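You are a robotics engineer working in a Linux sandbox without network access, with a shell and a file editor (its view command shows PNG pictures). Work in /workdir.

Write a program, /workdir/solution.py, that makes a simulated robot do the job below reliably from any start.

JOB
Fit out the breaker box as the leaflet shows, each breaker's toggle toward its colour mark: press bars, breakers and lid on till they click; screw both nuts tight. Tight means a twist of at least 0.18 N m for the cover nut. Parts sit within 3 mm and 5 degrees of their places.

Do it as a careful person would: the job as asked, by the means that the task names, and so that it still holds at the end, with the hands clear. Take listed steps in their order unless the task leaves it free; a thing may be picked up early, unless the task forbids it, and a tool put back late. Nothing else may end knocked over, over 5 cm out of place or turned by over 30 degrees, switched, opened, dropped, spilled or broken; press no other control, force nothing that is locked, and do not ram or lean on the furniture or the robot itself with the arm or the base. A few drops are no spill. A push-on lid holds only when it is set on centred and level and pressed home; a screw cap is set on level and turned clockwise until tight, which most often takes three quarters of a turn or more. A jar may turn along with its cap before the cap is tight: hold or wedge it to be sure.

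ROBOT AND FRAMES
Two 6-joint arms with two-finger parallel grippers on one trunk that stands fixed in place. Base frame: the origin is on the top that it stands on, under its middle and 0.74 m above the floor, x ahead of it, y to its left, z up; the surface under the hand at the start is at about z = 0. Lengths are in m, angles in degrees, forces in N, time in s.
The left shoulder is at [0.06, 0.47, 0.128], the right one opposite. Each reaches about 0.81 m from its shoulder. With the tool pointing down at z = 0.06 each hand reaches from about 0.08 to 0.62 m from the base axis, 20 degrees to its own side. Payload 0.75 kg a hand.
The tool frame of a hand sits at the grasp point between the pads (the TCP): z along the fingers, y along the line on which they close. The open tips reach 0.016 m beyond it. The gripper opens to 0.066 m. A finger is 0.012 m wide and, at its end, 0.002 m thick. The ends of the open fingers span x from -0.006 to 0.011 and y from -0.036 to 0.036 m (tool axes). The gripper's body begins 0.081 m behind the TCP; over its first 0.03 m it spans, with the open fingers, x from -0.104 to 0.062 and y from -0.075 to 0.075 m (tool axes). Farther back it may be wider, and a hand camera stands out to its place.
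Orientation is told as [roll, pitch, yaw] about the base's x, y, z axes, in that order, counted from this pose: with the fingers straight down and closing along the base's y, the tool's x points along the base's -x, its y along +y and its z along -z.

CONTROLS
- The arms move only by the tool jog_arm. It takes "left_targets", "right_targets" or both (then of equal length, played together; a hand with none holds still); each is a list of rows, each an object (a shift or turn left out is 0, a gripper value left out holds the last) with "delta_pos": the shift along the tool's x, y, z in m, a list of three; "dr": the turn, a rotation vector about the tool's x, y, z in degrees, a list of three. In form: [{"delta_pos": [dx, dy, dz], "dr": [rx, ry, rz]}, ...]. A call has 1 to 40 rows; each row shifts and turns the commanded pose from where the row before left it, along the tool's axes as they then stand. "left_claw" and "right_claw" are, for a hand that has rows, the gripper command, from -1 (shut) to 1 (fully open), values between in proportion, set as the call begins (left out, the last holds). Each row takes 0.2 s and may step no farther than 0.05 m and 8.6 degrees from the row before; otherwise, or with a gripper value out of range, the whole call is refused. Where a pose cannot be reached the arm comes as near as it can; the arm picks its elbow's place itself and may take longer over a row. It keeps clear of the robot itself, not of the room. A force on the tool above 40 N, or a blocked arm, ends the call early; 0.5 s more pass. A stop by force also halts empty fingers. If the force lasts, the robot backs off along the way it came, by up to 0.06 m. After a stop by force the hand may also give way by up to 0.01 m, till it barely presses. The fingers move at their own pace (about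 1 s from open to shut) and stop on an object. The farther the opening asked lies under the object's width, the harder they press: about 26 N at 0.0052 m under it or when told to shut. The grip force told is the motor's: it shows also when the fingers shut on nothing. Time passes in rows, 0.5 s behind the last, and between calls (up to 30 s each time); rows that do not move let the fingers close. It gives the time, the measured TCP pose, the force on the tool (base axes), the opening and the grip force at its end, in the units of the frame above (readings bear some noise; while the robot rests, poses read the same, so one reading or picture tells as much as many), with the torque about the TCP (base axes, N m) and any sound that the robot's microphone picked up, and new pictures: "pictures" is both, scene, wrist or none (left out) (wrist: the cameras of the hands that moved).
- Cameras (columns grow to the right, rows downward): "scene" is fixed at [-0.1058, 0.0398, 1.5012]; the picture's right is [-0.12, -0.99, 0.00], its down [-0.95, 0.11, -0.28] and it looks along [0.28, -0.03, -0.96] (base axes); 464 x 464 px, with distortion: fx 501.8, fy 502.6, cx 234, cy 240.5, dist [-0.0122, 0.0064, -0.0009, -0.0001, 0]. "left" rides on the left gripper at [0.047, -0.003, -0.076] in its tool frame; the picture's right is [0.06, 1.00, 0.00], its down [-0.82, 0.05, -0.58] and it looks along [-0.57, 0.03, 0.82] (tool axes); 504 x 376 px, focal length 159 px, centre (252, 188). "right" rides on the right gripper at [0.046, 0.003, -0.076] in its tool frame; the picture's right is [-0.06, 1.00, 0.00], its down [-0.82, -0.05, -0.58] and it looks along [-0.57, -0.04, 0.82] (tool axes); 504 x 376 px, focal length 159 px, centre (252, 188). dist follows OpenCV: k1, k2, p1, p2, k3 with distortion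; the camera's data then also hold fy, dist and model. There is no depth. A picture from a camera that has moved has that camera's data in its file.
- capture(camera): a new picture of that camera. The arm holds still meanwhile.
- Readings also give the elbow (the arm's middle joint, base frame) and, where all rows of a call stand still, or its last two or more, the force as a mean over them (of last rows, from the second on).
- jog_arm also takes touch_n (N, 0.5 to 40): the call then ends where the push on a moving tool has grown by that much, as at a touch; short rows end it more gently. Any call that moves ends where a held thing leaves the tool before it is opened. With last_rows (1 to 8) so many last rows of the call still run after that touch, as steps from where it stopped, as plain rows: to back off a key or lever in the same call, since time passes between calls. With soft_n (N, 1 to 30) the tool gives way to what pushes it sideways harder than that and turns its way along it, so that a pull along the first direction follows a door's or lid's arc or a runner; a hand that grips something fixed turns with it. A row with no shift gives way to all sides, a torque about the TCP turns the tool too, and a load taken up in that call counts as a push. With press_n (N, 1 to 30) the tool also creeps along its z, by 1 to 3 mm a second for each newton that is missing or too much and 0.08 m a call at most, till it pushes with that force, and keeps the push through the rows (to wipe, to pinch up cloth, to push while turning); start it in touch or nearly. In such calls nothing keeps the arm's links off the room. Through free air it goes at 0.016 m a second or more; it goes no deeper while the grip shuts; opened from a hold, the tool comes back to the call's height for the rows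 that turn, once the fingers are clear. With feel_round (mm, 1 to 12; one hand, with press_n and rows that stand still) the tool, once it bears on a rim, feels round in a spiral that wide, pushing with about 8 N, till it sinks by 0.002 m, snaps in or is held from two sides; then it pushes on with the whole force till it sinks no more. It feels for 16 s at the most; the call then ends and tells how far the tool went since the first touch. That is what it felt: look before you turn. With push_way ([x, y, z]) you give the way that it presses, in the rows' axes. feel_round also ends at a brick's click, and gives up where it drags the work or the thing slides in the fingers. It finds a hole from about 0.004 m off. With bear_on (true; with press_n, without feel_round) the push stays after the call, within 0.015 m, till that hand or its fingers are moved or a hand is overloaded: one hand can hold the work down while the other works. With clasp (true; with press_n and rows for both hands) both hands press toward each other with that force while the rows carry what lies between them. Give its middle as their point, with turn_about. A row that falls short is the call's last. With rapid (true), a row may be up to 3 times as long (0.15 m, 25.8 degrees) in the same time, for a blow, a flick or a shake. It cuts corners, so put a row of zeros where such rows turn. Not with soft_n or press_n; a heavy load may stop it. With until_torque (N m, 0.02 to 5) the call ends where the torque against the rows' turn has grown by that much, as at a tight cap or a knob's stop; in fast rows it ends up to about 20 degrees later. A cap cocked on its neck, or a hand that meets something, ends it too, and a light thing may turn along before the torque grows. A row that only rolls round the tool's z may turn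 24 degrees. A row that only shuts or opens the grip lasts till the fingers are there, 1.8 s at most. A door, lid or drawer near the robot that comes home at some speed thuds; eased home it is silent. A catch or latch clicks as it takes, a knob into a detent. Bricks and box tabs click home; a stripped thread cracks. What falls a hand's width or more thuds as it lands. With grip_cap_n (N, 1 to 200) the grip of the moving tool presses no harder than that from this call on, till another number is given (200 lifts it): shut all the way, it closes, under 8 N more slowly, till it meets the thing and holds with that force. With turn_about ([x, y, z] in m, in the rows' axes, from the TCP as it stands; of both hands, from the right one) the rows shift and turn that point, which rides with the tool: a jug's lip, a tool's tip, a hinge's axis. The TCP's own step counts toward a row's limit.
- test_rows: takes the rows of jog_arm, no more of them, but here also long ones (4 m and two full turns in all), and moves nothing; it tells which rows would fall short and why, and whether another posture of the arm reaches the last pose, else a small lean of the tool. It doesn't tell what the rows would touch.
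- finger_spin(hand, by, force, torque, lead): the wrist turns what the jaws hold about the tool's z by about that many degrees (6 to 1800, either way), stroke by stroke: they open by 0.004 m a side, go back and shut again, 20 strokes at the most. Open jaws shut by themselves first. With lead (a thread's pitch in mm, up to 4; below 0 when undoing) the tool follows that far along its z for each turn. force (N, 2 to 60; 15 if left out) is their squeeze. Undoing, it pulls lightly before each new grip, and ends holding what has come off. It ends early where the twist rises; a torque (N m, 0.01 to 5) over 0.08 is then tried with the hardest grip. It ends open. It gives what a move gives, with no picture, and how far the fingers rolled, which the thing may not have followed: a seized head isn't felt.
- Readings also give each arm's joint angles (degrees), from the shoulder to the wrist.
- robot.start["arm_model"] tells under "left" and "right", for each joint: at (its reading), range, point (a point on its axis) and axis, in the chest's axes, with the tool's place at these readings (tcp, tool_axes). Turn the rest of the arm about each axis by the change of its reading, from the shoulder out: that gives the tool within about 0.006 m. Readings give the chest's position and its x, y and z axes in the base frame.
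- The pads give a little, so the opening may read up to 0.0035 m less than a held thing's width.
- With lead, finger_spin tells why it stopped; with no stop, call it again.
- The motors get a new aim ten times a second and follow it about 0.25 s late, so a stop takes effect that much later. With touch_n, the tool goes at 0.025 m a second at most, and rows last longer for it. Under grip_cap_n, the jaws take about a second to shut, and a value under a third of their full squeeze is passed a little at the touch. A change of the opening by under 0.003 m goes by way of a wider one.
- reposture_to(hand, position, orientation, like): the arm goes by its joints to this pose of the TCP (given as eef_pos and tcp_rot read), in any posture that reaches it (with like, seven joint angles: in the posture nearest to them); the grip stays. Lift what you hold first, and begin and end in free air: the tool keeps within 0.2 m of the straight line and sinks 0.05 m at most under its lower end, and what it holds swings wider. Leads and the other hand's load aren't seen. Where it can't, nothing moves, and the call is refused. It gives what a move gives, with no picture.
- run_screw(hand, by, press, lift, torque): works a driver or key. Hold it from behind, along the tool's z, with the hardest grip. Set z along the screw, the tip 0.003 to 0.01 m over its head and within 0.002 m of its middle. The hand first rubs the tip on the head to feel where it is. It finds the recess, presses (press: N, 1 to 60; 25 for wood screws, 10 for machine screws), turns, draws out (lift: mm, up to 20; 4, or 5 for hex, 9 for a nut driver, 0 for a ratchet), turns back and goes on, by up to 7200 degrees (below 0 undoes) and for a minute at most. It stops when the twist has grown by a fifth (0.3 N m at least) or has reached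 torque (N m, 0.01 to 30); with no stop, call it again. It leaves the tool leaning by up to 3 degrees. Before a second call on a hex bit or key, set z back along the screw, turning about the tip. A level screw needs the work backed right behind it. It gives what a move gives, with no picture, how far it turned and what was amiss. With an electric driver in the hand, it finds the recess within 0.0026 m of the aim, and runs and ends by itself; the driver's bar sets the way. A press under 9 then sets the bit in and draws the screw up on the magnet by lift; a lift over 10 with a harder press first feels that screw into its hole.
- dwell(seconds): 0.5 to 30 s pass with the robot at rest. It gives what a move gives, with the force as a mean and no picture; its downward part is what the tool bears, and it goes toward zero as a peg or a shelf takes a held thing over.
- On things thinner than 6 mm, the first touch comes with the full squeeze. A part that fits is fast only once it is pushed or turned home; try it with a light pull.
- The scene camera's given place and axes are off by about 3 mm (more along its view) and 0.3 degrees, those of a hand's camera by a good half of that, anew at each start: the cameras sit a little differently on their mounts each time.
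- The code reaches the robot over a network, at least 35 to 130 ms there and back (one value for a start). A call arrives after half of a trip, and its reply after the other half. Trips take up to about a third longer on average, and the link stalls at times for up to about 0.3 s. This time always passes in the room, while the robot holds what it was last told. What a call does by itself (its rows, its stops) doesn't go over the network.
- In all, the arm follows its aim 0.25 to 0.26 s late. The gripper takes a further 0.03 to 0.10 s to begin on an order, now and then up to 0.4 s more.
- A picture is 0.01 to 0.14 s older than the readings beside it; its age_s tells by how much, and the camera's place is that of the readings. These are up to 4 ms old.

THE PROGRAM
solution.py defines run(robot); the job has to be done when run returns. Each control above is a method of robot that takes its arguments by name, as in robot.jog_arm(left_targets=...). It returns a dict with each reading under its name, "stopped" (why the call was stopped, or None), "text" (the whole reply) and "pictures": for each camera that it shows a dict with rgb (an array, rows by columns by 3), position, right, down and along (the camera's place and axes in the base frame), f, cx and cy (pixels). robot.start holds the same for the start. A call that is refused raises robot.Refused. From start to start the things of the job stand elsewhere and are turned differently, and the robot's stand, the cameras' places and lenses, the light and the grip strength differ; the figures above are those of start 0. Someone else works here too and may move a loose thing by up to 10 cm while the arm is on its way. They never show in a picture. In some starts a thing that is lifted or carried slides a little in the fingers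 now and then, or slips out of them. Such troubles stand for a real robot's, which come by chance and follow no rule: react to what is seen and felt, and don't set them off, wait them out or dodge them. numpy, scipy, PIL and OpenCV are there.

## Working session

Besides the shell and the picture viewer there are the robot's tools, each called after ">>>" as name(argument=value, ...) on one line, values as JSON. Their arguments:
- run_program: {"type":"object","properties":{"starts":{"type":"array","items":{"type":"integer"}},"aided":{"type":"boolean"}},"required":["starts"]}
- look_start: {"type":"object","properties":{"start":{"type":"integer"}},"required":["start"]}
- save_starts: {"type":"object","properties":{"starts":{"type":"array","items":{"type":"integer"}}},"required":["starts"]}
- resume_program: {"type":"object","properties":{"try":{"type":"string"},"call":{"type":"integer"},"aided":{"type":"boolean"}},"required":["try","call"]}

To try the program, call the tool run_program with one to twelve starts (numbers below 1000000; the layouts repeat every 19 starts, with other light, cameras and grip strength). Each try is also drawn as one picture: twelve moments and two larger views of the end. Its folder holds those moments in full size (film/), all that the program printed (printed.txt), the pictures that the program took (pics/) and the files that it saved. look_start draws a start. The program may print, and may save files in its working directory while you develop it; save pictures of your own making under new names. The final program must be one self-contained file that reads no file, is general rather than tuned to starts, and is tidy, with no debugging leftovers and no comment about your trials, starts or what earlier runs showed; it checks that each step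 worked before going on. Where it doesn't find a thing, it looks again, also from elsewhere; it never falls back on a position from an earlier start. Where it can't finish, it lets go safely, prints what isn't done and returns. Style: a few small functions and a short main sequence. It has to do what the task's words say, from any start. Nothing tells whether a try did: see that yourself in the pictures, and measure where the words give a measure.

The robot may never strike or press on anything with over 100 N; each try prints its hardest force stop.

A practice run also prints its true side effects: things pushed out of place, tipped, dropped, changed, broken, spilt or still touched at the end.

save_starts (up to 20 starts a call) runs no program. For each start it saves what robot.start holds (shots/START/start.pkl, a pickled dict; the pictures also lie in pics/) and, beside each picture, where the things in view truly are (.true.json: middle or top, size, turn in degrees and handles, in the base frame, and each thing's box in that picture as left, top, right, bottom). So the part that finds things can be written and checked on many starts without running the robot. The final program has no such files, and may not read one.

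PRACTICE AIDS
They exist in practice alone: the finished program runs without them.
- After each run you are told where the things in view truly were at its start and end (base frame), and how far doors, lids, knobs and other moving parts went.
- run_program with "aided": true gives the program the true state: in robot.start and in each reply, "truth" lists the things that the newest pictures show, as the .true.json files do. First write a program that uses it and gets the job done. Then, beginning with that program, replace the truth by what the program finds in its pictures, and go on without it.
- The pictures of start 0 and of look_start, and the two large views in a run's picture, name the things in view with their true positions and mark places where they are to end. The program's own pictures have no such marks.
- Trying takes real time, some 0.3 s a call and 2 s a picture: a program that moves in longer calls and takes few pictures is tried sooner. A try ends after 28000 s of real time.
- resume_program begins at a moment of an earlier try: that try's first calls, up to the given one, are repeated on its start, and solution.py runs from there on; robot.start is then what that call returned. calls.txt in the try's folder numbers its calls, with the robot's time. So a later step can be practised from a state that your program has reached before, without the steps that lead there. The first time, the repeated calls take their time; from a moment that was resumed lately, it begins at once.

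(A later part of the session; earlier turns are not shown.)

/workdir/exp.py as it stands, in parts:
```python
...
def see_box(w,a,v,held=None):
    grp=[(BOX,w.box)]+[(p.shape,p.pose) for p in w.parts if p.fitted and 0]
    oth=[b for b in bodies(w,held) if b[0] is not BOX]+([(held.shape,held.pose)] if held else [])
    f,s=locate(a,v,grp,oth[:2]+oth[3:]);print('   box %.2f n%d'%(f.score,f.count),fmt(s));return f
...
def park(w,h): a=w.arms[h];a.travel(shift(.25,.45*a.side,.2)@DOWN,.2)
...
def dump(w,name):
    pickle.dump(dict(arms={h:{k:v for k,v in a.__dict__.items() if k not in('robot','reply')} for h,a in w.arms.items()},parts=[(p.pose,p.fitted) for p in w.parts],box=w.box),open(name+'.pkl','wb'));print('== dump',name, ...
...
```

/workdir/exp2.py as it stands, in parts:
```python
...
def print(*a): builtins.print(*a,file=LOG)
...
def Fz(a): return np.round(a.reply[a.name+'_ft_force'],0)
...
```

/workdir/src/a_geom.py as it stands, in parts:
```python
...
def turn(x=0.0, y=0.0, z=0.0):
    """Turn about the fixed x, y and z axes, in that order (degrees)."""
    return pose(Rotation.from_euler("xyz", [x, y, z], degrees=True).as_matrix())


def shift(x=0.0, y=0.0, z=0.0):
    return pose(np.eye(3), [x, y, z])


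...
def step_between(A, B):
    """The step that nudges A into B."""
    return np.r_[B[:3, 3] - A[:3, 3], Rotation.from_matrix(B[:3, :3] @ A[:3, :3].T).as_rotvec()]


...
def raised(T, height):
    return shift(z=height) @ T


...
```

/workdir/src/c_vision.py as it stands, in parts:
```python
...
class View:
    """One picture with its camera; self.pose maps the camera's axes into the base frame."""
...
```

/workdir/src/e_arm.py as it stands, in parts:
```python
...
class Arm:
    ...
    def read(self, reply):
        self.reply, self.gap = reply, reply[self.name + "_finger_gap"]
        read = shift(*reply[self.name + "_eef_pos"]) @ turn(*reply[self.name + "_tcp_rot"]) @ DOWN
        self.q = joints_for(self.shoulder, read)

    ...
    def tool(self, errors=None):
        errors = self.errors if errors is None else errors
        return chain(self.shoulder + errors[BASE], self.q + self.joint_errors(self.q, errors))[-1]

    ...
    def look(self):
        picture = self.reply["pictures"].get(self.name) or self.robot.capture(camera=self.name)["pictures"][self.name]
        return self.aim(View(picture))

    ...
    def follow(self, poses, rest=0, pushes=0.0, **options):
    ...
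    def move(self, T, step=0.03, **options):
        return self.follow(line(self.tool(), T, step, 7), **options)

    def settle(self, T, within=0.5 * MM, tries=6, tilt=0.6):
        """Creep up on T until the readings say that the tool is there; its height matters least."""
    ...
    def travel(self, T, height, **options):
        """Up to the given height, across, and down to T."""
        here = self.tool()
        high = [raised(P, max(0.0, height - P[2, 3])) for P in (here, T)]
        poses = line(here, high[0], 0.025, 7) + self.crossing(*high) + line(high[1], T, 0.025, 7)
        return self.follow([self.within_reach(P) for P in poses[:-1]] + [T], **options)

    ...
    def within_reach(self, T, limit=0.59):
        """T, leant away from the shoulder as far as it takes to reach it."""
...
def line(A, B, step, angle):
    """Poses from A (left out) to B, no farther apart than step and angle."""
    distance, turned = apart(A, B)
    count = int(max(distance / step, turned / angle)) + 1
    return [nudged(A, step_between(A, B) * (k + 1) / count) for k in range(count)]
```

View /workdir/v/a.png

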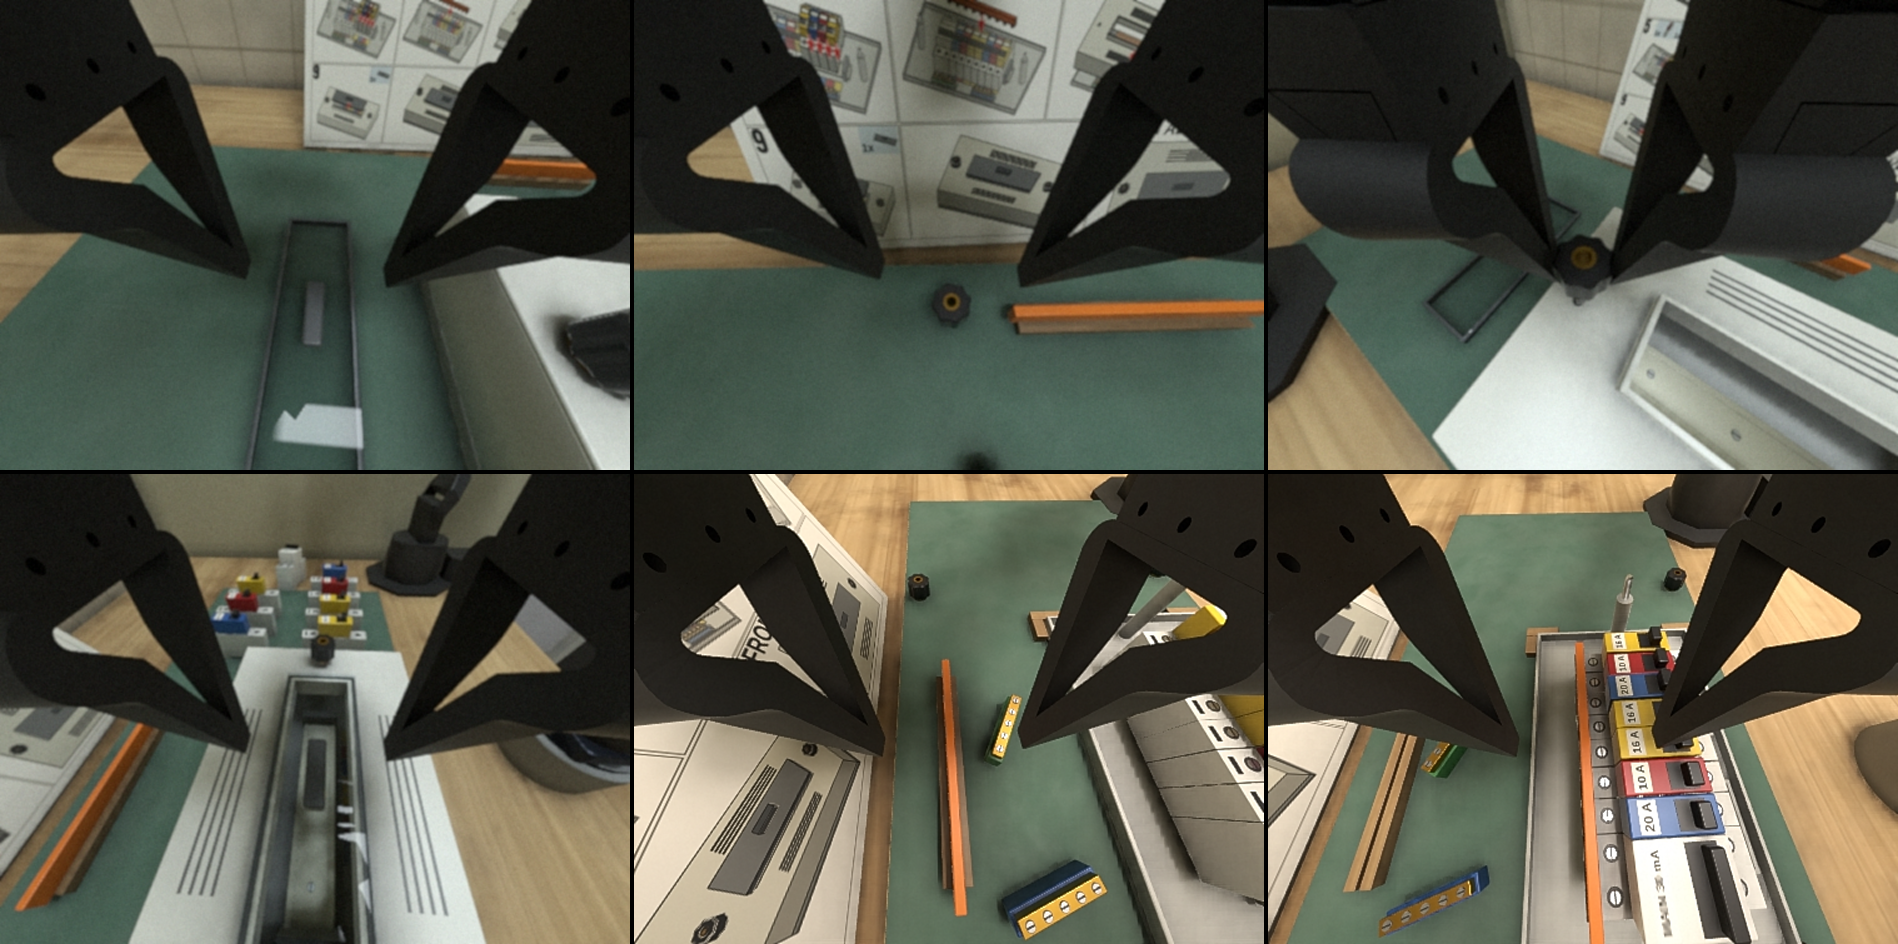

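```bash
cd /workdir
cat > solution.py <<'E'
exec(open('/workdir/exp3.py').read())
import os
def pack(v):
    d=dict(v.__dict__);d['rgb']=d['rgb'].astype(np.uint8);d['hidden']=d['hidden'].astype(np.uint8);return d
def run(robot):
    n=int(os.getcwd().split('start')[-1]);w=W();w.robot=robot;w.arms={h:Arm(robot,h) for h in SH};w.parts=[]
    w.arms['left'].travel(shift(.25,.45,.2)@DOWN,.2);r=w.arms['right'].travel(shift(.25,-.45,.2)@DOWN,.2,pictures='scene')
    truth=list(r['truth']);c=[t for t in truth+list(robot.start['truth']) if t['name']=='busbar comb'][0]['centre'];w.box=shift(c[0]-.195,c[1],.009)
    w.fixed=[(BOX,w.box),(BOARD,w.box),(HOLDER,w.box@shift(.195,0,.002))]
    out=dict(scene=pack(View(r['pictures']['scene'])),box=w.box,views=[],cal=[])
    try:
      for h in('left','right'):
        a=w.arms[h];s=-a.side
        for az,tilt,side in [(0,0,10),(90,20,0),(-80,-25,0),(0,25,20)]:
            T=w.box@shift(z=.01)@turn(z=az*s)@turn(x=side*s)@turn(y=-tilt)@DOWN@shift(-.025,0,-.11)
            a.travel(a.within_reach(T),.16);v=a.look();see_box(w,a,v);out['cal'].append(pack(v))
        for x,y in [(.42,.02),(.26,.13),(.46,.23),(.26,.34),(.44,.44),(.28,.56)]:
            a.travel(a.within_reach(shift(x,y*a.side,.15)@turn(z=90*s)@DOWN),.15)
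            r=robot.capture(camera=h);out['views'].append(pack(a.aim(View(r['pictures'][h]))));truth+=r['truth']
        if h=='left' or n not in(0,2): park(w,h)
      out['truth']=list({(t['name'],tuple(np.round(t['centre'],2))):t for t in truth}.values());pickle.dump(out,open('survey.pkl','wb'))
      if n in(0,2):
        base=w.box@shift(0,-.0862,.0292)@shift(0,0,.016)
        a.travel(raised(base@DOWN,.04),.16,claw=-1.);see_box(w,a,a.look())
        for x in(0,14,16,18,20,22,24,26,28,-26,-28,-30,-32,-34):
            T=shift(-x*MM)@base@DOWN
            a.move(raised(T,.008),.01);a.settle(raised(T,.004),.0005,5);b=step_between(T,a.tool());a.follow(line(a.tool(),raised(T,-.005),.0015,5),1,touching=True)
            print('edge at tool x',(20-x) if x>0 else (-20-x),fmt(b),fmt(step_between(T,a.tool())),Fz(a));a.move(raised(a.tool(),.012),.004)
        park(w,h)
    except Exception: print(traceback.format_exc())
E
```

```text
(no output)
```

>>> run_program(starts=[0,2,1,3,4,5,7,9,12,13,17,18], aided=true)

```text
start 0: the program ran to its end; ended at 187 s after 128 calls; force stops 0; side effects: none; picture: runs/015_start0/film.png
truly, at the start (base frame, m): busbar comb middle [0.46, -0.025, 0.024], turned -90.0 degrees; breaker box cover middle [0.341, 0.36, 0.045], turned -10.0 degrees; earth terminal bar middle [0.416, -0.047, 0.021], turned -117.0 degrees; neutral terminal bar middle [0.405, 0.057, 0.021], turned 18.0 degrees; main breaker block middle [0.459, -0.467, 0.043], turned -11.0 degrees; twenty amp breaker middle [0.395, -0.24, 0.046], turned -90.0 degrees; ten amp breaker middle [0.25, -0.36, 0.046], turned -90.0 degrees; sixteen amp breaker middle [0.25, -0.24, 0.046], turned -90.0 degrees; sixteen amp breaker middle [0.395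, -0.36, 0.046], turned -90.0 degrees; twenty amp breaker middle [0.25, -0.42, 0.046], turned -90.0 degrees; ten amp breaker middle [0.395, -0.3, 0.046], turned -90.0 degrees; sixteen amp breaker middle [0.25, -0.3, 0.046], turned -90.0 degrees; cover nut middle [0.485, -0.225, 0.019], turned -66.0 degrees; cover nut middle [0.169, -0.26, 0.019], turned 153.0 degrees; window lid middle [0.384, 0.186, 0.021], turned -9.0 degrees; breaker box back middle [0.265, -0.025, 0.052], turned -90.0 degrees
truly, at the end (base frame, m): busbar comb middle [0.46, -0.025, 0.024], turned -90.0 degrees; breaker box cover middle [0.341, 0.36, 0.045], turned -10.0 degrees; earth terminal bar middle [0.416, -0.047, 0.021], turned -117.0 degrees; neutral terminal bar middle [0.405, 0.057, 0.021], turned 18.0 degrees; main breaker block middle [0.459, -0.467, 0.043], turned -11.0 degrees; twenty amp breaker middle [0.395, -0.24, 0.046], turned -90.0 degrees; ten amp breaker middle [0.25, -0.36, 0.046], turned -90.0 degrees; sixteen amp breaker middle [0.25, -0.24, 0.046], turned -90.0 degrees; sixteen amp breaker middle [0.395, -0.36, 0.046], turned -90.0 degrees; twenty amp breaker middle [0.25, -0.42, 0.046], turned -90.0 degrees; ten amp breaker middle [0.395, -0.3, 0.046], turned -90.0 degrees; sixteen amp breaker middle [0.25, -0.3, 0.046], turned -90.0 degrees; cover nut middle [0.485, -0.225, 0.019], turned -66.0 degrees; cover nut middle [0.169, -0.26, 0.019], turned 153.0 degrees; window lid middle [0.384, 0.186, 0.021], turned -9.0 degrees

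start 2: the program ran to its end; ended at 182 s after 132 calls; force stops 0; side effects: none; picture: runs/015_start2/film.png
truly, at the start (base frame, m): busbar comb middle [0.51, 0.025, 0.024], turned -90.0 degrees; breaker box cover middle [0.362, 0.44, 0.045], turned 177.0 degrees; earth terminal bar middle [0.482, -0.043, 0.021], turned 92.0 degrees; neutral terminal bar middle [0.532, 0.156, 0.021], turned -18.0 degrees; main breaker block middle [0.504, -0.408, 0.046], turned -43.0 degrees; twenty amp breaker middle [0.445, -0.19, 0.046], turned -90.0 degrees; ten amp breaker middle [0.3, -0.31, 0.046], turned -90.0 degrees; sixteen amp breaker middle [0.3, -0.19, 0.046], turned -90.0 degrees; sixteen amp breaker middle [0.445, -0.31, 0.046], turned -90.0 degrees; twenty amp breaker middle [0.3, -0.37, 0.046], turned -90.0 degrees; ten amp breaker middle [0.445, -0.25, 0.046], turned -90.0 degrees; sixteen amp breaker middle [0.3, -0.25, 0.046], turned -90.0 degrees; cover nut middle [0.507, 0.203, 0.019], turned -90.0 degrees; cover nut middle [0.48, -0.149, 0.019], turned 41.0 degrees; window lid middle [0.375, 0.237, 0.021], turned 0.0 degrees; breaker box back middle [0.315, 0.025, 0.052], turned -90.0 degrees
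truly, at the end (base frame, m): busbar comb middle [0.51, 0.025, 0.024], turned -90.0 degrees; breaker box cover middle [0.362, 0.44, 0.045], turned 177.0 degrees; earth terminal bar middle [0.482, -0.043, 0.021], turned 92.0 degrees; neutral terminal bar middle [0.532, 0.156, 0.021], turned -18.0 degrees; main breaker block middle [0.504, -0.408, 0.046], turned -43.0 degrees; twenty amp breaker middle [0.445, -0.19, 0.046], turned -90.0 degrees; ten amp breaker middle [0.3, -0.31, 0.046], turned -90.0 degrees; sixteen amp breaker middle [0.3, -0.19, 0.046], turned -90.0 degrees; sixteen amp breaker middle [0.445, -0.31, 0.046], turned -90.0 degrees; twenty amp breaker middle [0.3, -0.37, 0.046], turned -90.0 degrees; ten amp breaker middle [0.445, -0.25, 0.046], turned -90.0 degrees; sixteen amp breaker middle [0.3, -0.25, 0.046], turned -90.0 degrees; cover nut middle [0.507, 0.203, 0.019], turned -90.0 degrees; cover nut middle [0.48, -0.149, 0.019], turned 41.0 degrees; window lid middle [0.375, 0.237, 0.021], turned 0.0 degrees

start 1: the program ran to its end; ended at 86 s after 44 calls; force stops 1, the hardest at 40 N; side effects: none; picture: runs/015_start1/film.png
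truly, at the start (base frame, m): busbar comb middle [0.51, -0.075, 0.024], turned -90.0 degrees; breaker box cover middle [0.302, 0.326, 0.045], turned 27.0 degrees; earth terminal bar middle [0.453, -0.103, 0.021], turned -134.0 degrees; neutral terminal bar middle [0.482, -0.029, 0.021], turned -78.0 degrees; main breaker block middle [0.335, -0.622, 0.037], turned 48.0 degrees; twenty amp breaker middle [0.445, -0.29, 0.046], turned -90.0 degrees; ten amp breaker middle [0.3, -0.41, 0.046], turned -90.0 degrees; sixteen amp breaker middle [0.3, -0.29, 0.046], turned -90.0 degrees; sixteen amp breaker middle [0.445, -0.41, 0.046], turned -90.0 degrees; twenty amp breaker middle [0.3, -0.47, 0.046], turned -90.0 degrees; ten amp breaker middle [0.445, -0.35, 0.046], turned -90.0 degrees; sixteen amp breaker middle [0.3, -0.35, 0.046], turned -90.0 degrees; cover nut middle [0.494, 0.131, 0.019], turned 61.0 degrees; cover nut middle [0.47, -0.25, 0.019], turned 132.0 degrees; window lid middle [0.375, 0.137, 0.021], turned 0.0 degrees; breaker box back middle [0.315, -0.075, 0.052], turned -90.0 degrees
truly, at the end (base frame, m): busbar comb middle [0.51, -0.075, 0.024], turned -90.0 degrees; breaker box cover middle [0.302, 0.326, 0.045], turned 27.0 degrees; earth terminal bar middle [0.453, -0.103, 0.021], turned -134.0 degrees; neutral terminal bar middle [0.482, -0.029, 0.021], turned -78.0 degrees; main breaker block middle [0.335, -0.622, 0.037], turned 48.0 degrees; twenty amp breaker middle [0.445, -0.29, 0.046], turned -90.0 degrees; ten amp breaker middle [0.3, -0.41, 0.046], turned -90.0 degrees; sixteen amp breaker middle [0.3, -0.29, 0.046], turned -90.0 degrees; sixteen amp breaker middle [0.445, -0.41, 0.046], turned -90.0 degrees; twenty amp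 breaker middle [0.3, -0.47, 0.046], turned -90.0 degrees; ten amp breaker middle [0.445, -0.35, 0.046], turned -90.0 degrees; sixteen amp breaker middle [0.3, -0.35, 0.046], turned -90.0 degrees; cover nut middle [0.494, 0.131, 0.019], turned 61.0 degrees; cover nut middle [0.47, -0.25, 0.019], turned 132.0 degrees; window lid middle [0.375, 0.137, 0.021], turned 0.0 degrees; breaker box back middle [0.315, -0.075, 0.052], turned -90.0 degrees

start 3: the program ran to its end; ended at 90 s after 44 calls; force stops 0; side effects: none; picture: runs/015_start3/film.png
truly, at the start (base frame, m): busbar comb middle [0.51, 0.025, 0.024], turned -90.0 degrees; breaker box cover middle [0.369, 0.443, 0.045], turned -139.0 degrees; earth terminal bar middle [0.546, -0.241, 0.021], turned -22.0 degrees; neutral terminal bar middle [0.474, 0.15, 0.021], turned 83.0 degrees; main breaker block middle [0.202, -0.282, 0.046], turned 0.0 degrees; twenty amp breaker middle [0.445, -0.19, 0.046], turned -90.0 degrees; ten amp breaker middle [0.3, -0.31, 0.046], turned -90.0 degrees; sixteen amp breaker middle [0.3, -0.19, 0.046], turned -90.0 degrees; sixteen amp breaker middle [0.445, -0.31, 0.046], turned -90.0 degrees; twenty amp breaker middle [0.3, -0.37, 0.046], turned -90.0 degrees; ten amp breaker middle [0.445, -0.25, 0.046], turned -90.0 degrees; sixteen amp breaker middle [0.3, -0.25, 0.046], turned -90.0 degrees; cover nut middle [0.521, 0.229, 0.019], turned 174.0 degrees; cover nut middle [0.535, -0.351, 0.019], turned 43.0 degrees; window lid middle [0.375, 0.237, 0.021], turned 0.0 degrees; breaker box back middle [0.315, 0.025, 0.052], turned -90.0 degrees
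truly, at the end (base frame, m): busbar comb middle [0.51, 0.025, 0.024], turned -90.0 degrees; breaker box cover middle [0.369, 0.443, 0.045], turned -139.0 degrees; earth terminal bar middle [0.546, -0.241, 0.021], turned -22.0 degrees; neutral terminal bar middle [0.474, 0.15, 0.021], turned 83.0 degrees; main breaker block middle [0.202, -0.282, 0.046], turned 0.0 degrees; twenty amp breaker middle [0.445, -0.19, 0.046], turned -90.0 degrees; ten amp breaker middle [0.3, -0.31, 0.046], turned -90.0 degrees; sixteen amp breaker middle [0.3, -0.19, 0.046], turned -90.0 degrees; sixteen amp breaker middle [0.445, -0.31, 0.046], turned -90.0 degrees; twenty amp breaker middle [0.3, -0.37, 0.046], turned -90.0 degrees; ten amp breaker middle [0.445, -0.25, 0.046], turned -90.0 degrees; sixteen amp breaker middle [0.3, -0.25, 0.046], turned -90.0 degrees; cover nut middle [0.521, 0.229, 0.019], turned 174.0 degrees; cover nut middle [0.535, -0.351, 0.019], turned 43.0 degrees; window lid middle [0.375, 0.237, 0.021], turned 0.0 degrees

start 4: the program ran to its end; ended at 86 s after 44 calls; force stops 1, the hardest at 40 N; side effects: none; picture: runs/015_start4/film.png
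truly, at the start (base frame, m): busbar comb middle [0.46, 0.075, 0.024], turned -90.0 degrees; breaker box cover middle [0.356, 0.519, 0.045], turned 5.0 degrees; earth terminal bar middle [0.523, -0.198, 0.017], turned -31.0 degrees; neutral terminal bar middle [0.439, 0.289, 0.021], turned -61.0 degrees; main breaker block middle [0.347, -0.415, 0.042], turned -15.0 degrees; twenty amp breaker middle [0.395, -0.14, 0.046], turned -90.0 degrees; ten amp breaker middle [0.25, -0.26, 0.046], turned -90.0 degrees; sixteen amp breaker middle [0.25, -0.14, 0.046], turned -90.0 degrees; sixteen amp breaker middle [0.395, -0.26, 0.046], turned -90.0 degrees; twenty amp breaker middle [0.25, -0.32, 0.046], turned -90.0 degrees; ten amp breaker middle [0.395, -0.2, 0.046], turned -90.0 degrees; sixteen amp breaker middle [0.25, -0.2, 0.046], turned -90.0 degrees; cover nut middle [0.468, 0.192, 0.019], turned -125.0 degrees; cover nut middle [0.382, 0.18, 0.019], turned -152.0 degrees; window lid middle [0.287, 0.303, 0.021], turned -180.0 degrees; breaker box back middle [0.265, 0.075, 0.052], turned -90.0 degrees
truly, at the end (base frame, m): busbar comb middle [0.46, 0.075, 0.024], turned -90.0 degrees; breaker box cover middle [0.356, 0.519, 0.045], turned 5.0 degrees; earth terminal bar middle [0.523, -0.198, 0.017], turned -31.0 degrees; neutral terminal bar middle [0.439, 0.289, 0.021], turned -61.0 degrees; main breaker block middle [0.347, -0.415, 0.042], turned -15.0 degrees; twenty amp breaker middle [0.395, -0.14, 0.046], turned -90.0 degrees; ten amp breaker middle [0.25, -0.26, 0.046], turned -90.0 degrees; sixteen amp breaker middle [0.25, -0.14, 0.046], turned -90.0 degrees; sixteen amp breaker middle [0.395, -0.26, 0.046], turned -90.0 degrees; twenty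 amp breaker middle [0.25, -0.32, 0.046], turned -90.0 degrees; ten amp breaker middle [0.395, -0.2, 0.046], turned -90.0 degrees; sixteen amp breaker middle [0.25, -0.2, 0.046], turned -90.0 degrees; cover nut middle [0.468, 0.192, 0.019], turned -125.0 degrees; cover nut middle [0.382, 0.18, 0.019], turned -152.0 degrees; window lid middle [0.287, 0.303, 0.021], turned -180.0 degrees; breaker box back middle [0.265, 0.075, 0.052], turned -90.0 degrees

start 5: the program ran to its end; ended at 89 s after 44 calls; force stops 1, the hardest at 40 N; side effects: none; picture: runs/015_start5/film.png
truly, at the start (base frame, m): busbar comb middle [0.46, 0.075, 0.024], turned -90.0 degrees; breaker box cover middle [0.428, 0.459, 0.044], turned -4.0 degrees; earth terminal bar middle [0.427, -0.101, 0.021], turned -174.0 degrees; neutral terminal bar middle [0.406, -0.051, 0.021], turned 107.0 degrees; main breaker block middle [0.264, -0.47, 0.037], turned -92.0 degrees; twenty amp breaker middle [0.395, -0.14, 0.046], turned -90.0 degrees; ten amp breaker middle [0.25, -0.26, 0.046], turned -90.0 degrees; sixteen amp breaker middle [0.25, -0.14, 0.046], turned -90.0 degrees; sixteen amp breaker middle [0.395, -0.26, 0.046], turned -90.0 degrees; twenty amp breaker middle [0.25, -0.32, 0.046], turned -90.0 degrees; ten amp breaker middle [0.395, -0.2, 0.046], turned -90.0 degrees; sixteen amp breaker middle [0.25, -0.2, 0.046], turned -90.0 degrees; cover nut middle [0.494, 0.004, 0.019], turned -24.0 degrees; cover nut middle [0.474, -0.157, 0.019], turned 18.0 degrees; window lid middle [0.325, 0.287, 0.021], turned 0.0 degrees; breaker box work board middle [0.325, 0.075, 0.01], turned -90.0 degrees
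truly, at the end (base frame, m): busbar comb middle [0.46, 0.075, 0.024], turned -90.0 degrees; breaker box cover middle [0.428, 0.459, 0.044], turned -4.0 degrees; earth terminal bar middle [0.427, -0.101, 0.021], turned -174.0 degrees; neutral terminal bar middle [0.406, -0.051, 0.021], turned 107.0 degrees; main breaker block middle [0.264, -0.47, 0.037], turned -92.0 degrees; twenty amp breaker middle [0.395, -0.14, 0.046], turned -90.0 degrees; ten amp breaker middle [0.25, -0.26, 0.046], turned -90.0 degrees; sixteen amp breaker middle [0.25, -0.14, 0.046], turned -90.0 degrees; sixteen amp breaker middle [0.395, -0.26, 0.046], turned -90.0 degrees; twenty amp breaker middle [0.25, -0.32, 0.046], turned -90.0 degrees; ten amp breaker middle [0.395, -0.2, 0.046], turned -90.0 degrees; sixteen amp breaker middle [0.25, -0.2, 0.046], turned -90.0 degrees; cover nut middle [0.494, 0.004, 0.019], turned -24.0 degrees; cover nut middle [0.474, -0.157, 0.019], turned 18.0 degrees; window lid middle [0.325, 0.287, 0.021], turned 0.0 degrees; breaker box back middle [0.265, 0.075, 0.052], turned -90.0 degrees

start 7: the program ran to its end; ended at 86 s after 44 calls; force stops 0; side effects: none; picture: runs/015_start7/film.png
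truly, at the start (base frame, m): busbar comb middle [0.51, 0.025, 0.024], turned -90.0 degrees; breaker box cover middle [0.315, 0.447, 0.045], turned 84.0 degrees; earth terminal bar middle [0.439, -0.038, 0.021], turned -95.0 degrees; neutral terminal bar middle [0.481, 0.061, 0.021], turned -84.0 degrees; main breaker block middle [0.277, -0.444, 0.043], turned -179.0 degrees; twenty amp breaker middle [0.445, -0.19, 0.046], turned -90.0 degrees; ten amp breaker middle [0.3, -0.31, 0.046], turned -90.0 degrees; sixteen amp breaker middle [0.3, -0.19, 0.046], turned -90.0 degrees; sixteen amp breaker middle [0.445, -0.31, 0.046], turned -90.0 degrees; twenty amp breaker middle [0.3, -0.37, 0.046], turned -90.0 degrees; ten amp breaker middle [0.445, -0.25, 0.046], turned -90.0 degrees; sixteen amp breaker middle [0.3, -0.25, 0.046], turned -90.0 degrees; cover nut middle [0.533, 0.139, 0.019], turned -14.0 degrees; cover nut middle [0.593, -0.255, 0.01], turned -35.0 degrees; window lid middle [0.472, 0.273, 0.021], turned -94.0 degrees; breaker box back middle [0.315, 0.025, 0.052], turned -90.0 degrees
truly, at the end (base frame, m): busbar comb middle [0.51, 0.025, 0.024], turned -90.0 degrees; breaker box cover middle [0.315, 0.447, 0.045], turned 84.0 degrees; earth terminal bar middle [0.439, -0.038, 0.021], turned -95.0 degrees; neutral terminal bar middle [0.481, 0.061, 0.021], turned -84.0 degrees; main breaker block middle [0.277, -0.444, 0.043], turned -179.0 degrees; twenty amp breaker middle [0.445, -0.19, 0.046], turned -90.0 degrees; ten amp breaker middle [0.3, -0.31, 0.046], turned -90.0 degrees; sixteen amp breaker middle [0.3, -0.19, 0.046], turned -90.0 degrees; sixteen amp breaker middle [0.445, -0.31, 0.046], turned -90.0 degrees; twenty amp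 breaker middle [0.3, -0.37, 0.046], turned -90.0 degrees; ten amp breaker middle [0.445, -0.25, 0.046], turned -90.0 degrees; sixteen amp breaker middle [0.3, -0.25, 0.046], turned -90.0 degrees; cover nut middle [0.533, 0.139, 0.019], turned -14.0 degrees; cover nut middle [0.593, -0.255, 0.01], turned -35.0 degrees; window lid middle [0.472, 0.273, 0.021], turned -94.0 degrees

start 9: the program ran to its end; ended at 89 s after 44 calls; force stops 0; side effects: none; picture: runs/015_start9/film.png
truly, at the start (base frame, m): busbar comb middle [0.46, -0.025, 0.024], turned -90.0 degrees; breaker box cover middle [0.341, 0.365, 0.045], turned -15.0 degrees; earth terminal bar middle [0.417, -0.001, 0.021], turned -151.0 degrees; neutral terminal bar middle [0.349, -0.21, 0.021], turned -178.0 degrees; main breaker block middle [0.155, -0.322, 0.046], turned 27.0 degrees; twenty amp breaker middle [0.395, -0.24, 0.046], turned -90.0 degrees; ten amp breaker middle [0.25, -0.36, 0.046], turned -90.0 degrees; sixteen amp breaker middle [0.25, -0.24, 0.046], turned -90.0 degrees; sixteen amp breaker middle [0.395, -0.36, 0.046], turned -90.0 degrees; twenty amp breaker middle [0.25, -0.42, 0.046], turned -90.0 degrees; ten amp breaker middle [0.395, -0.3, 0.046], turned -90.0 degrees; sixteen amp breaker middle [0.25, -0.3, 0.046], turned -90.0 degrees; cover nut middle [0.207, 0.148, 0.019], turned -11.0 degrees; cover nut middle [0.388, -0.086, 0.019], turned -164.0 degrees; window lid middle [0.325, 0.187, 0.021], turned 0.0 degrees; breaker box back middle [0.265, -0.025, 0.052], turned -90.0 degrees
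truly, at the end (base frame, m): busbar comb middle [0.46, -0.025, 0.024], turned -90.0 degrees; breaker box cover middle [0.341, 0.365, 0.045], turned -15.0 degrees; earth terminal bar middle [0.417, -0.001, 0.021], turned -151.0 degrees; neutral terminal bar middle [0.349, -0.21, 0.021], turned -178.0 degrees; main breaker block middle [0.155, -0.322, 0.046], turned 27.0 degrees; twenty amp breaker middle [0.395, -0.24, 0.046], turned -90.0 degrees; ten amp breaker middle [0.25, -0.36, 0.046], turned -90.0 degrees; sixteen amp breaker middle [0.25, -0.24, 0.046], turned -90.0 degrees; sixteen amp breaker middle [0.395, -0.36, 0.046], turned -90.0 degrees; twenty amp breaker middle [0.25, -0.42, 0.046], turned -90.0 degrees; ten amp breaker middle [0.395, -0.3, 0.046], turned -90.0 degrees; sixteen amp breaker middle [0.25, -0.3, 0.046], turned -90.0 degrees; cover nut middle [0.207, 0.148, 0.019], turned -11.0 degrees; cover nut middle [0.388, -0.086, 0.019], turned -164.0 degrees; window lid middle [0.325, 0.187, 0.021], turned 0.0 degrees

start 12: the program ran to its end; ended at 88 s after 44 calls; force stops 0; side effects: none; picture: runs/015_start12/film.png
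truly, at the start (base frame, m): busbar comb middle [0.51, 0.025, 0.024], turned -90.0 degrees; breaker box cover middle [0.359, 0.468, 0.045], turned 74.0 degrees; earth terminal bar middle [0.529, -0.237, 0.021], turned -110.0 degrees; neutral terminal bar middle [0.455, -0.134, 0.021], turned 120.0 degrees; main breaker block middle [0.532, -0.344, 0.046], turned -7.0 degrees; twenty amp breaker middle [0.445, -0.19, 0.046], turned -90.0 degrees; ten amp breaker middle [0.3, -0.31, 0.046], turned -90.0 degrees; sixteen amp breaker middle [0.3, -0.19, 0.046], turned -90.0 degrees; sixteen amp breaker middle [0.445, -0.31, 0.046], turned -90.0 degrees; twenty amp breaker middle [0.3, -0.37, 0.046], turned -90.0 degrees; ten amp breaker middle [0.445, -0.25, 0.046], turned -90.0 degrees; sixteen amp breaker middle [0.3, -0.25, 0.046], turned -90.0 degrees; cover nut middle [0.54, -0.177, 0.019], turned -54.0 degrees; cover nut middle [0.525, -0.09, 0.019], turned 102.0 degrees; window lid middle [0.281, 0.263, 0.021], turned -180.0 degrees; breaker box back middle [0.315, 0.025, 0.052], turned -90.0 degrees
truly, at the end (base frame, m): busbar comb middle [0.51, 0.025, 0.024], turned -90.0 degrees; breaker box cover middle [0.359, 0.468, 0.045], turned 74.0 degrees; earth terminal bar middle [0.529, -0.237, 0.021], turned -110.0 degrees; neutral terminal bar middle [0.455, -0.134, 0.021], turned 120.0 degrees; main breaker block middle [0.532, -0.344, 0.046], turned -7.0 degrees; twenty amp breaker middle [0.445, -0.19, 0.046], turned -90.0 degrees; ten amp breaker middle [0.3, -0.31, 0.046], turned -90.0 degrees; sixteen amp breaker middle [0.3, -0.19, 0.046], turned -90.0 degrees; sixteen amp breaker middle [0.445, -0.31, 0.046], turned -90.0 degrees; twenty amp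 breaker middle [0.3, -0.37, 0.046], turned -90.0 degrees; ten amp breaker middle [0.445, -0.25, 0.046], turned -90.0 degrees; sixteen amp breaker middle [0.3, -0.25, 0.046], turned -90.0 degrees; cover nut middle [0.54, -0.177, 0.019], turned -54.0 degrees; cover nut middle [0.525, -0.09, 0.019], turned 102.0 degrees; window lid middle [0.281, 0.263, 0.021], turned -180.0 degrees

start 13: the program ran to its end; ended at 86 s after 44 calls; force stops 1, the hardest at 40 N; side effects: none; picture: runs/015_start13/film.png
truly, at the start (base frame, m): busbar comb middle [0.46, 0.075, 0.024], turned -90.0 degrees; breaker box cover middle [0.386, 0.491, 0.045], turned 150.0 degrees; earth terminal bar middle [0.424, 0.15, 0.021], turned -116.0 degrees; neutral terminal bar middle [0.393, -0.064, 0.021], turned -62.0 degrees; main breaker block middle [0.485, -0.374, 0.043], turned 151.0 degrees; twenty amp breaker middle [0.395, -0.14, 0.046], turned -90.0 degrees; ten amp breaker middle [0.25, -0.26, 0.046], turned -90.0 degrees; sixteen amp breaker middle [0.25, -0.14, 0.046], turned -90.0 degrees; sixteen amp breaker middle [0.395, -0.26, 0.046], turned -90.0 degrees; twenty amp breaker middle [0.25, -0.32, 0.046], turned -90.0 degrees; ten amp breaker middle [0.395, -0.2, 0.046], turned -90.0 degrees; sixteen amp breaker middle [0.25, -0.2, 0.046], turned -90.0 degrees; cover nut middle [0.243, 0.299, 0.019], turned 157.0 degrees; cover nut middle [0.384, -0.317, 0.019], turned -106.0 degrees; window lid middle [0.398, 0.278, 0.021], turned -5.0 degrees; breaker box work board middle [0.325, 0.075, 0.01], turned -90.0 degrees
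truly, at the end (base frame, m): busbar comb middle [0.46, 0.075, 0.024], turned -90.0 degrees; breaker box cover middle [0.386, 0.491, 0.045], turned 150.0 degrees; earth terminal bar middle [0.424, 0.15, 0.021], turned -116.0 degrees; neutral terminal bar middle [0.393, -0.064, 0.021], turned -62.0 degrees; main breaker block middle [0.485, -0.374, 0.043], turned 151.0 degrees; twenty amp breaker middle [0.395, -0.14, 0.046], turned -90.0 degrees; ten amp breaker middle [0.25, -0.26, 0.046], turned -90.0 degrees; sixteen amp breaker middle [0.25, -0.14, 0.046], turned -90.0 degrees; sixteen amp breaker middle [0.395, -0.26, 0.046], turned -90.0 degrees; twenty amp breaker middle [0.25, -0.32, 0.046], turned -90.0 degrees; ten amp breaker middle [0.395, -0.2, 0.046], turned -90.0 degrees; sixteen amp breaker middle [0.25, -0.2, 0.046], turned -90.0 degrees; cover nut middle [0.243, 0.299, 0.019], turned 157.0 degrees; cover nut middle [0.384, -0.317, 0.019], turned -106.0 degrees; window lid middle [0.398, 0.278, 0.021], turned -5.0 degrees; breaker box back middle [0.265, 0.075, 0.052], turned -90.0 degrees

start 17: the program ran to its end; ended at 88 s after 44 calls; force stops 1, the hardest at 40 N; side effects: none; picture: runs/015_start17/film.png
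truly, at the start (base frame, m): busbar comb middle [0.51, 0.075, 0.024], turned -90.0 degrees; breaker box cover middle [0.424, 0.504, 0.045], turned 94.0 degrees; earth terminal bar middle [0.589, -0.194, 0.006], turned -124.0 degrees; neutral terminal bar middle [0.516, 0.243, 0.021], turned 30.0 degrees; main breaker block middle [0.283, -0.428, 0.018], turned -79.0 degrees; twenty amp breaker middle [0.445, -0.14, 0.046], turned -90.0 degrees; ten amp breaker middle [0.3, -0.26, 0.046], turned -90.0 degrees; sixteen amp breaker middle [0.3, -0.14, 0.046], turned -90.0 degrees; sixteen amp breaker middle [0.445, -0.26, 0.046], turned -90.0 degrees; twenty amp breaker middle [0.3, -0.32, 0.046], turned -90.0 degrees; ten amp breaker middle [0.445, -0.2, 0.046], turned -90.0 degrees; sixteen amp breaker middle [0.3, -0.2, 0.046], turned -90.0 degrees; cover nut middle [0.246, 0.273, 0.019], turned -24.0 degrees; cover nut middle [0.217, -0.235, 0.019], turned 124.0 degrees; window lid middle [0.375, 0.287, 0.021], turned 0.0 degrees; breaker box back middle [0.315, 0.075, 0.052], turned -90.0 degrees
truly, at the end (base frame, m): busbar comb middle [0.51, 0.075, 0.024], turned -90.0 degrees; breaker box cover middle [0.424, 0.504, 0.045], turned 94.0 degrees; earth terminal bar middle [0.589, -0.194, 0.006], turned -124.0 degrees; neutral terminal bar middle [0.516, 0.243, 0.021], turned 30.0 degrees; main breaker block middle [0.283, -0.428, 0.018], turned -79.0 degrees; twenty amp breaker middle [0.445, -0.14, 0.046], turned -90.0 degrees; ten amp breaker middle [0.3, -0.26, 0.046], turned -90.0 degrees; sixteen amp breaker middle [0.3, -0.14, 0.046], turned -90.0 degrees; sixteen amp breaker middle [0.445, -0.26, 0.046], turned -90.0 degrees; twenty amp breaker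 middle [0.3, -0.32, 0.046], turned -90.0 degrees; ten amp breaker middle [0.445, -0.2, 0.046], turned -90.0 degrees; sixteen amp breaker middle [0.3, -0.2, 0.046], turned -90.0 degrees; cover nut middle [0.246, 0.273, 0.019], turned -24.0 degrees; cover nut middle [0.217, -0.235, 0.019], turned 124.0 degrees; window lid middle [0.375, 0.287, 0.021], turned 0.0 degrees; breaker box back middle [0.315, 0.075, 0.052], turned -90.0 degrees

start 18: the program ran to its end; ended at 86 s after 44 calls; force stops 0; side effects: none; picture: runs/015_start18/film.png
truly, at the start (base frame, m): busbar comb middle [0.51, 0.025, 0.024], turned -90.0 degrees; breaker box cover middle [0.45, 0.403, 0.044], turned -1.0 degrees; earth terminal bar middle [0.532, -0.257, 0.021], turned 40.0 degrees; neutral terminal bar middle [0.464, 0.042, 0.021], turned -117.0 degrees; main breaker block middle [0.406, -0.439, 0.043], turned 180.0 degrees; twenty amp breaker middle [0.445, -0.19, 0.046], turned -90.0 degrees; ten amp breaker middle [0.3, -0.31, 0.046], turned -90.0 degrees; sixteen amp breaker middle [0.3, -0.19, 0.046], turned -90.0 degrees; sixteen amp breaker middle [0.445, -0.31, 0.046], turned -90.0 degrees; twenty amp breaker middle [0.3, -0.37, 0.046], turned -90.0 degrees; ten amp breaker middle [0.445, -0.25, 0.046], turned -90.0 degrees; sixteen amp breaker middle [0.3, -0.25, 0.046], turned -90.0 degrees; cover nut middle [0.524, 0.201, 0.019], turned 123.0 degrees; cover nut middle [0.529, -0.189, 0.019], turned -170.0 degrees; window lid middle [0.375, 0.237, 0.021], turned 0.0 degrees; breaker box back middle [0.315, 0.025, 0.052], turned -90.0 degrees
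truly, at the end (base frame, m): busbar comb middle [0.51, 0.025, 0.024], turned -90.0 degrees; breaker box cover middle [0.45, 0.403, 0.044], turned -1.0 degrees; earth terminal bar middle [0.532, -0.257, 0.021], turned 40.0 degrees; neutral terminal bar middle [0.464, 0.042, 0.021], turned -117.0 degrees; main breaker block middle [0.406, -0.439, 0.043], turned 180.0 degrees; twenty amp breaker middle [0.445, -0.19, 0.046], turned -90.0 degrees; ten amp breaker middle [0.3, -0.31, 0.046], turned -90.0 degrees; sixteen amp breaker middle [0.3, -0.19, 0.046], turned -90.0 degrees; sixteen amp breaker middle [0.445, -0.31, 0.046], turned -90.0 degrees; twenty amp breaker middle [0.3, -0.37, 0.046], turned -90.0 degrees; ten amp breaker middle [0.445, -0.25, 0.046], turned -90.0 degrees; sixteen amp breaker middle [0.3, -0.25, 0.046], turned -90.0 degrees; cover nut middle [0.524, 0.201, 0.019], turned 123.0 degrees; cover nut middle [0.529, -0.189, 0.019], turned -170.0 degrees; window lid middle [0.375, 0.237, 0.021], turned 0.0 degrees
```

```bash
cd /workdir; for s in 1 4 5 13 17; do echo == $s; grep -n -E "stopped|Error" runs/015_start$s/log.txt | cut -c1-250; done; sed -n 1,60p runs/015_start4/calls.txt | awk '{printf "%s ",$0} END{print ""}' | sed 's/jog_arm/J/g; s/capture/C/g'; sed -n 1,60p runs/015_start3/calls.txt | awk '{printf "%s ",$0} END{print ""}' | sed 's/jog_arm/J/g; s/capture/C/g'; grep edge runs/015_start[02]/log.txt | cut -d: -f2
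```

```text
== 1
5:      ** stopped stopped in row 9 (left hand): the force on the tool passed its limit at 40 N (the readings are from after the stop); the commanded pose is now the measured one
== 4
9:      ** stopped stopped in row 9 (right hand): the force on the tool passed its limit at 40 N (the readings are from after the stop); the commanded pose is now the measured one
== 5
9:      ** stopped stopped in row 9 (right hand): the force on the tool passed its limit at 40 N (the readings are from after the stop); the commanded pose is now the measured one
== 13
9:      ** stopped stopped in row 9 (right hand): the force on the tool passed its limit at 40 N (the readings are from after the stop); the commanded pose is now the measured one
== 17
9:      ** stopped stopped in row 9 (right hand): the force on the tool passed its limit at 40 N (the readings are from after the stop); the commanded pose is now the measured one
1 3.0 s J 2 6.1 s J 3 9.7 s J 4 9.8 s C 5 13.9 s J 6 14.0 s C 7 20.6 s J 8 20.7 s C 9 24.8 s J 10 24.8 s C 11 28.9 s J 12 28.9 s C 13 31.3 s J 14 31.4 s C 15 34.1 s J 16 34.2 s C 17 36.8 s J 18 36.8 s C 19 39.2 s J 20 39.3 s C 21 41.6 s J 22 41.7 s C 23 45.7 s J 24 50.2 s J 25 50.3 s C 26 54.4 s J 27 54.5 s C 28 61.1 s J 29 61.2 s C 30 65.2 s J 31 65.2 s C 32 69.3 s J 33 69.4 s C 34 71.7 s J 35 71.8 s C 36 74.4 s J 37 74.4 s C 38 77.0 s J 39 77.0 s C 40 79.4 s J 41 79.5 s C 42 82.2 s J 43 82.2 s C 44 86.2 s J 
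1 3.6 s J 2 6.8 s J 3 10.9 s J 4 11.0 s C 5 15.5 s J 6 15.6 s C 7 22.5 s J 8 22.7 s C 9 26.8 s J 10 26.9 s C 11 31.1 s J 12 31.2 s C 13 33.6 s J 14 33.7 s C 15 36.4 s J 16 36.5 s C 17 39.2 s J 18 39.3 s C 19 41.7 s J 20 41.9 s C 21 44.3 s J 22 44.5 s C 23 48.5 s J 24 53.0 s J 25 53.1 s C 26 57.3 s J 27 57.4 s C 28 64.2 s J 29 64.3 s C 30 68.4 s J 31 68.5 s C 32 72.7 s J 33 72.8 s C 34 75.2 s J 35 75.4 s C 36 78.0 s J 37 78.1 s C 38 80.8 s J 39 80.9 s C 40 83.4 s J 41 83.5 s C 42 85.9 s J 43 86.0 s C 44 90.1 s J 
edge at tool x -20 [ 0.5 -0.3  3. ] [-0.3 -0.1  0.1] [ 0.8  0.1 -0.5] [0.3 0.1 0.1] [-1. -1. 20.]
edge at tool x 6 [0.6 0.5 4.5] [0.1 0.  0. ] [ 0.3  0.4 -0.6] [ 0.2 -0.   0.1] [-0. -0. 18.]
edge at tool x 4 [ 0.4 -0.1  4.1] [-0.1 -0.1 -0.2] [-0.2 -0.9 -0.5] [ 0.1 -0.2 -0.2] [-1. -1. 20.]
edge at tool x 2 [-0.1  0.3  3.2] [-0.  0.  0.] [-0.2  0.8 -0.6] [ 0.3 -0.1 -0. ] [ 1. -1. 18.]
edge at tool x 0 [-0.3 -0.2  3.4] [-0.1  0.2 -0.1] [ 0.4 -0.1 -0.7] [ 0.  -0.3 -0.2] [-0. -3. 20.]
edge at tool x -2 [0.3 0.1 3.4] [ 0.1 -0.1  0.2] [-0.1  0.2 -1.6] [0.2 0.  0.3] [-1.  3. 15.]
edge at tool x -4 [-0.   0.1  4.8] [-0.1  0.1 -0.1] [-0.4 -0.6 -6.4] [-0.1  0.1 -0.1] [-0.  2.  2.]
edge at tool x -6 [0.1 0.3 2.7] [-0.1  0.1 -0.1] [ 0.4 -0.1 -6.5] [-0.1  0.1  0.2] [1. 1. 3.]
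edge at tool x -8 [-0.2 -0.2  5.3] [-0.3  0.2 -0.1] [ 0.4  0.6 -4.7] [-0.3  0.2 -0.1] [1. 2. 3.]
edge at tool x 6 [0.2 0.  5.4] [0.3 0.1 0.1] [ 0.  -0.4 -0.7] [ 0.1 -0.2  0.1] [-0. -0. 18.]
edge at tool x 8 [ 0.2 -0.   4.6] [ 0.1 -0.2 -0.2] [ 0.1  0.  -0.6] [ 0.  -0.1  0.2] [-1. -2. 18.]
edge at tool x 10 [ 0.4 -0.5  4. ] [ 0.2  0.1 -0. ] [ 0.6  0.8 -4.7] [ 0.1 -0.  -0. ] [2. 2. 3.]
edge at tool x 12 [ 0.  -0.5  3.5] [-0.4  0.1  0.1] [-0.1 -0.2 -3.8] [-0. -0. -0.] [0. 1. 3.]
edge at tool x 14 [ 0.  -0.   5.7] [ 0.1 -0.2  0.2] [ 0.3  0.5 -6. ] [-0.  -0.   0.2] [1. 2. 2.]
edge at tool x -20 [ 0.1 -0.2  2.1] [0.3 0.1 0. ] [-0.3  0.6  0.3] [ 0.3 -0.1  0. ] [ 2.  2. 14.]
edge at tool x 6 [ 0.1 -0.3  4.1] [-0.  -0.  -0.2] [ 0.7 -0.4  0.4] [-0.1 -0.  -0.3] [-1. -2. 18.]
edge at tool x 4 [-0.3 -0.3  3.4] [-0.1  0.2 -0.1] [-0.1 -0.3  0.4] [ 0.2 -0.1 -0. ] [-1. -2. 19.]
edge at tool x 2 [ 0.2 -0.2  4.2] [-0.1 -0.   0. ] [ 0.1 -0.1  0.2] [ 0.1 -0.  -0. ] [-1. -2. 19.]
edge at tool x 0 [-0.7 -1.3  2.4] [-0.2  0.4  0. ] [-2.2  0.1 -4.8] [-0.   0.1  0.2] [-2. -1.  7.]
edge at tool x -2 [-0.4 -0.5  5.4] [-0.2  0.2 -0.2] [-0.5 -0.4 -6. ] [-0.4 -0.   0.2] [-1.  0.  4.]
edge at tool x -4 [ 0.3 -0.3  4. ] [-0.3 -0.1 -0.1] [-0.6 -0.3 -6.1] [-0.3 -0.  -0. ] [0. 1. 4.]
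edge at tool x -6 [-0.4  0.3  4.6] [0.1 0.1 0.1] [ 0.9 -0.2 -5.7] [-0.1 -0.1  0.1] [1. 2. 2.]
edge at tool x -8 [-0.4  0.2  2.7] [-0.1  0.1 -0.1] [ 0.2 -0.9 -7.5] [-0.2  0.2 -0.1] [-0.  0.  3.]
edge at tool x 6 [-0.3 -0.4  3.4] [-0.5  0.4  0.1] [0.1 0.6 0.3] [0.1 0.1 0.1] [ 2.  2. 16.]
edge at tool x 8 [-0.3 -0.3  3.2] [0.  0.  0.2] [-1.3 -0.3  0.4] [ 0.2 -0.1  0.1] [-0. -1. 18.]
edge at tool x 10 [0.  0.3 4.2] [-0.2  0.1  0.1] [ 0.5  0.9 -8.2] [-0.3  0.2  0.1] [2. 1. 4.]
edge at tool x 12 [ 0.2 -0.1  4. ] [-0.2  0.5  0. ] [-0.  -0.6 -6.3] [-0.3  0.4 -0. ] [0. 2. 3.]
edge at tool x 14 [ 0.3 -0.2  2.9] [-0.1  0.  -0. ] [-0.1 -1.2 -8.9] [-0.6  0.3 -0. ] [-3. -4.  2.]
```

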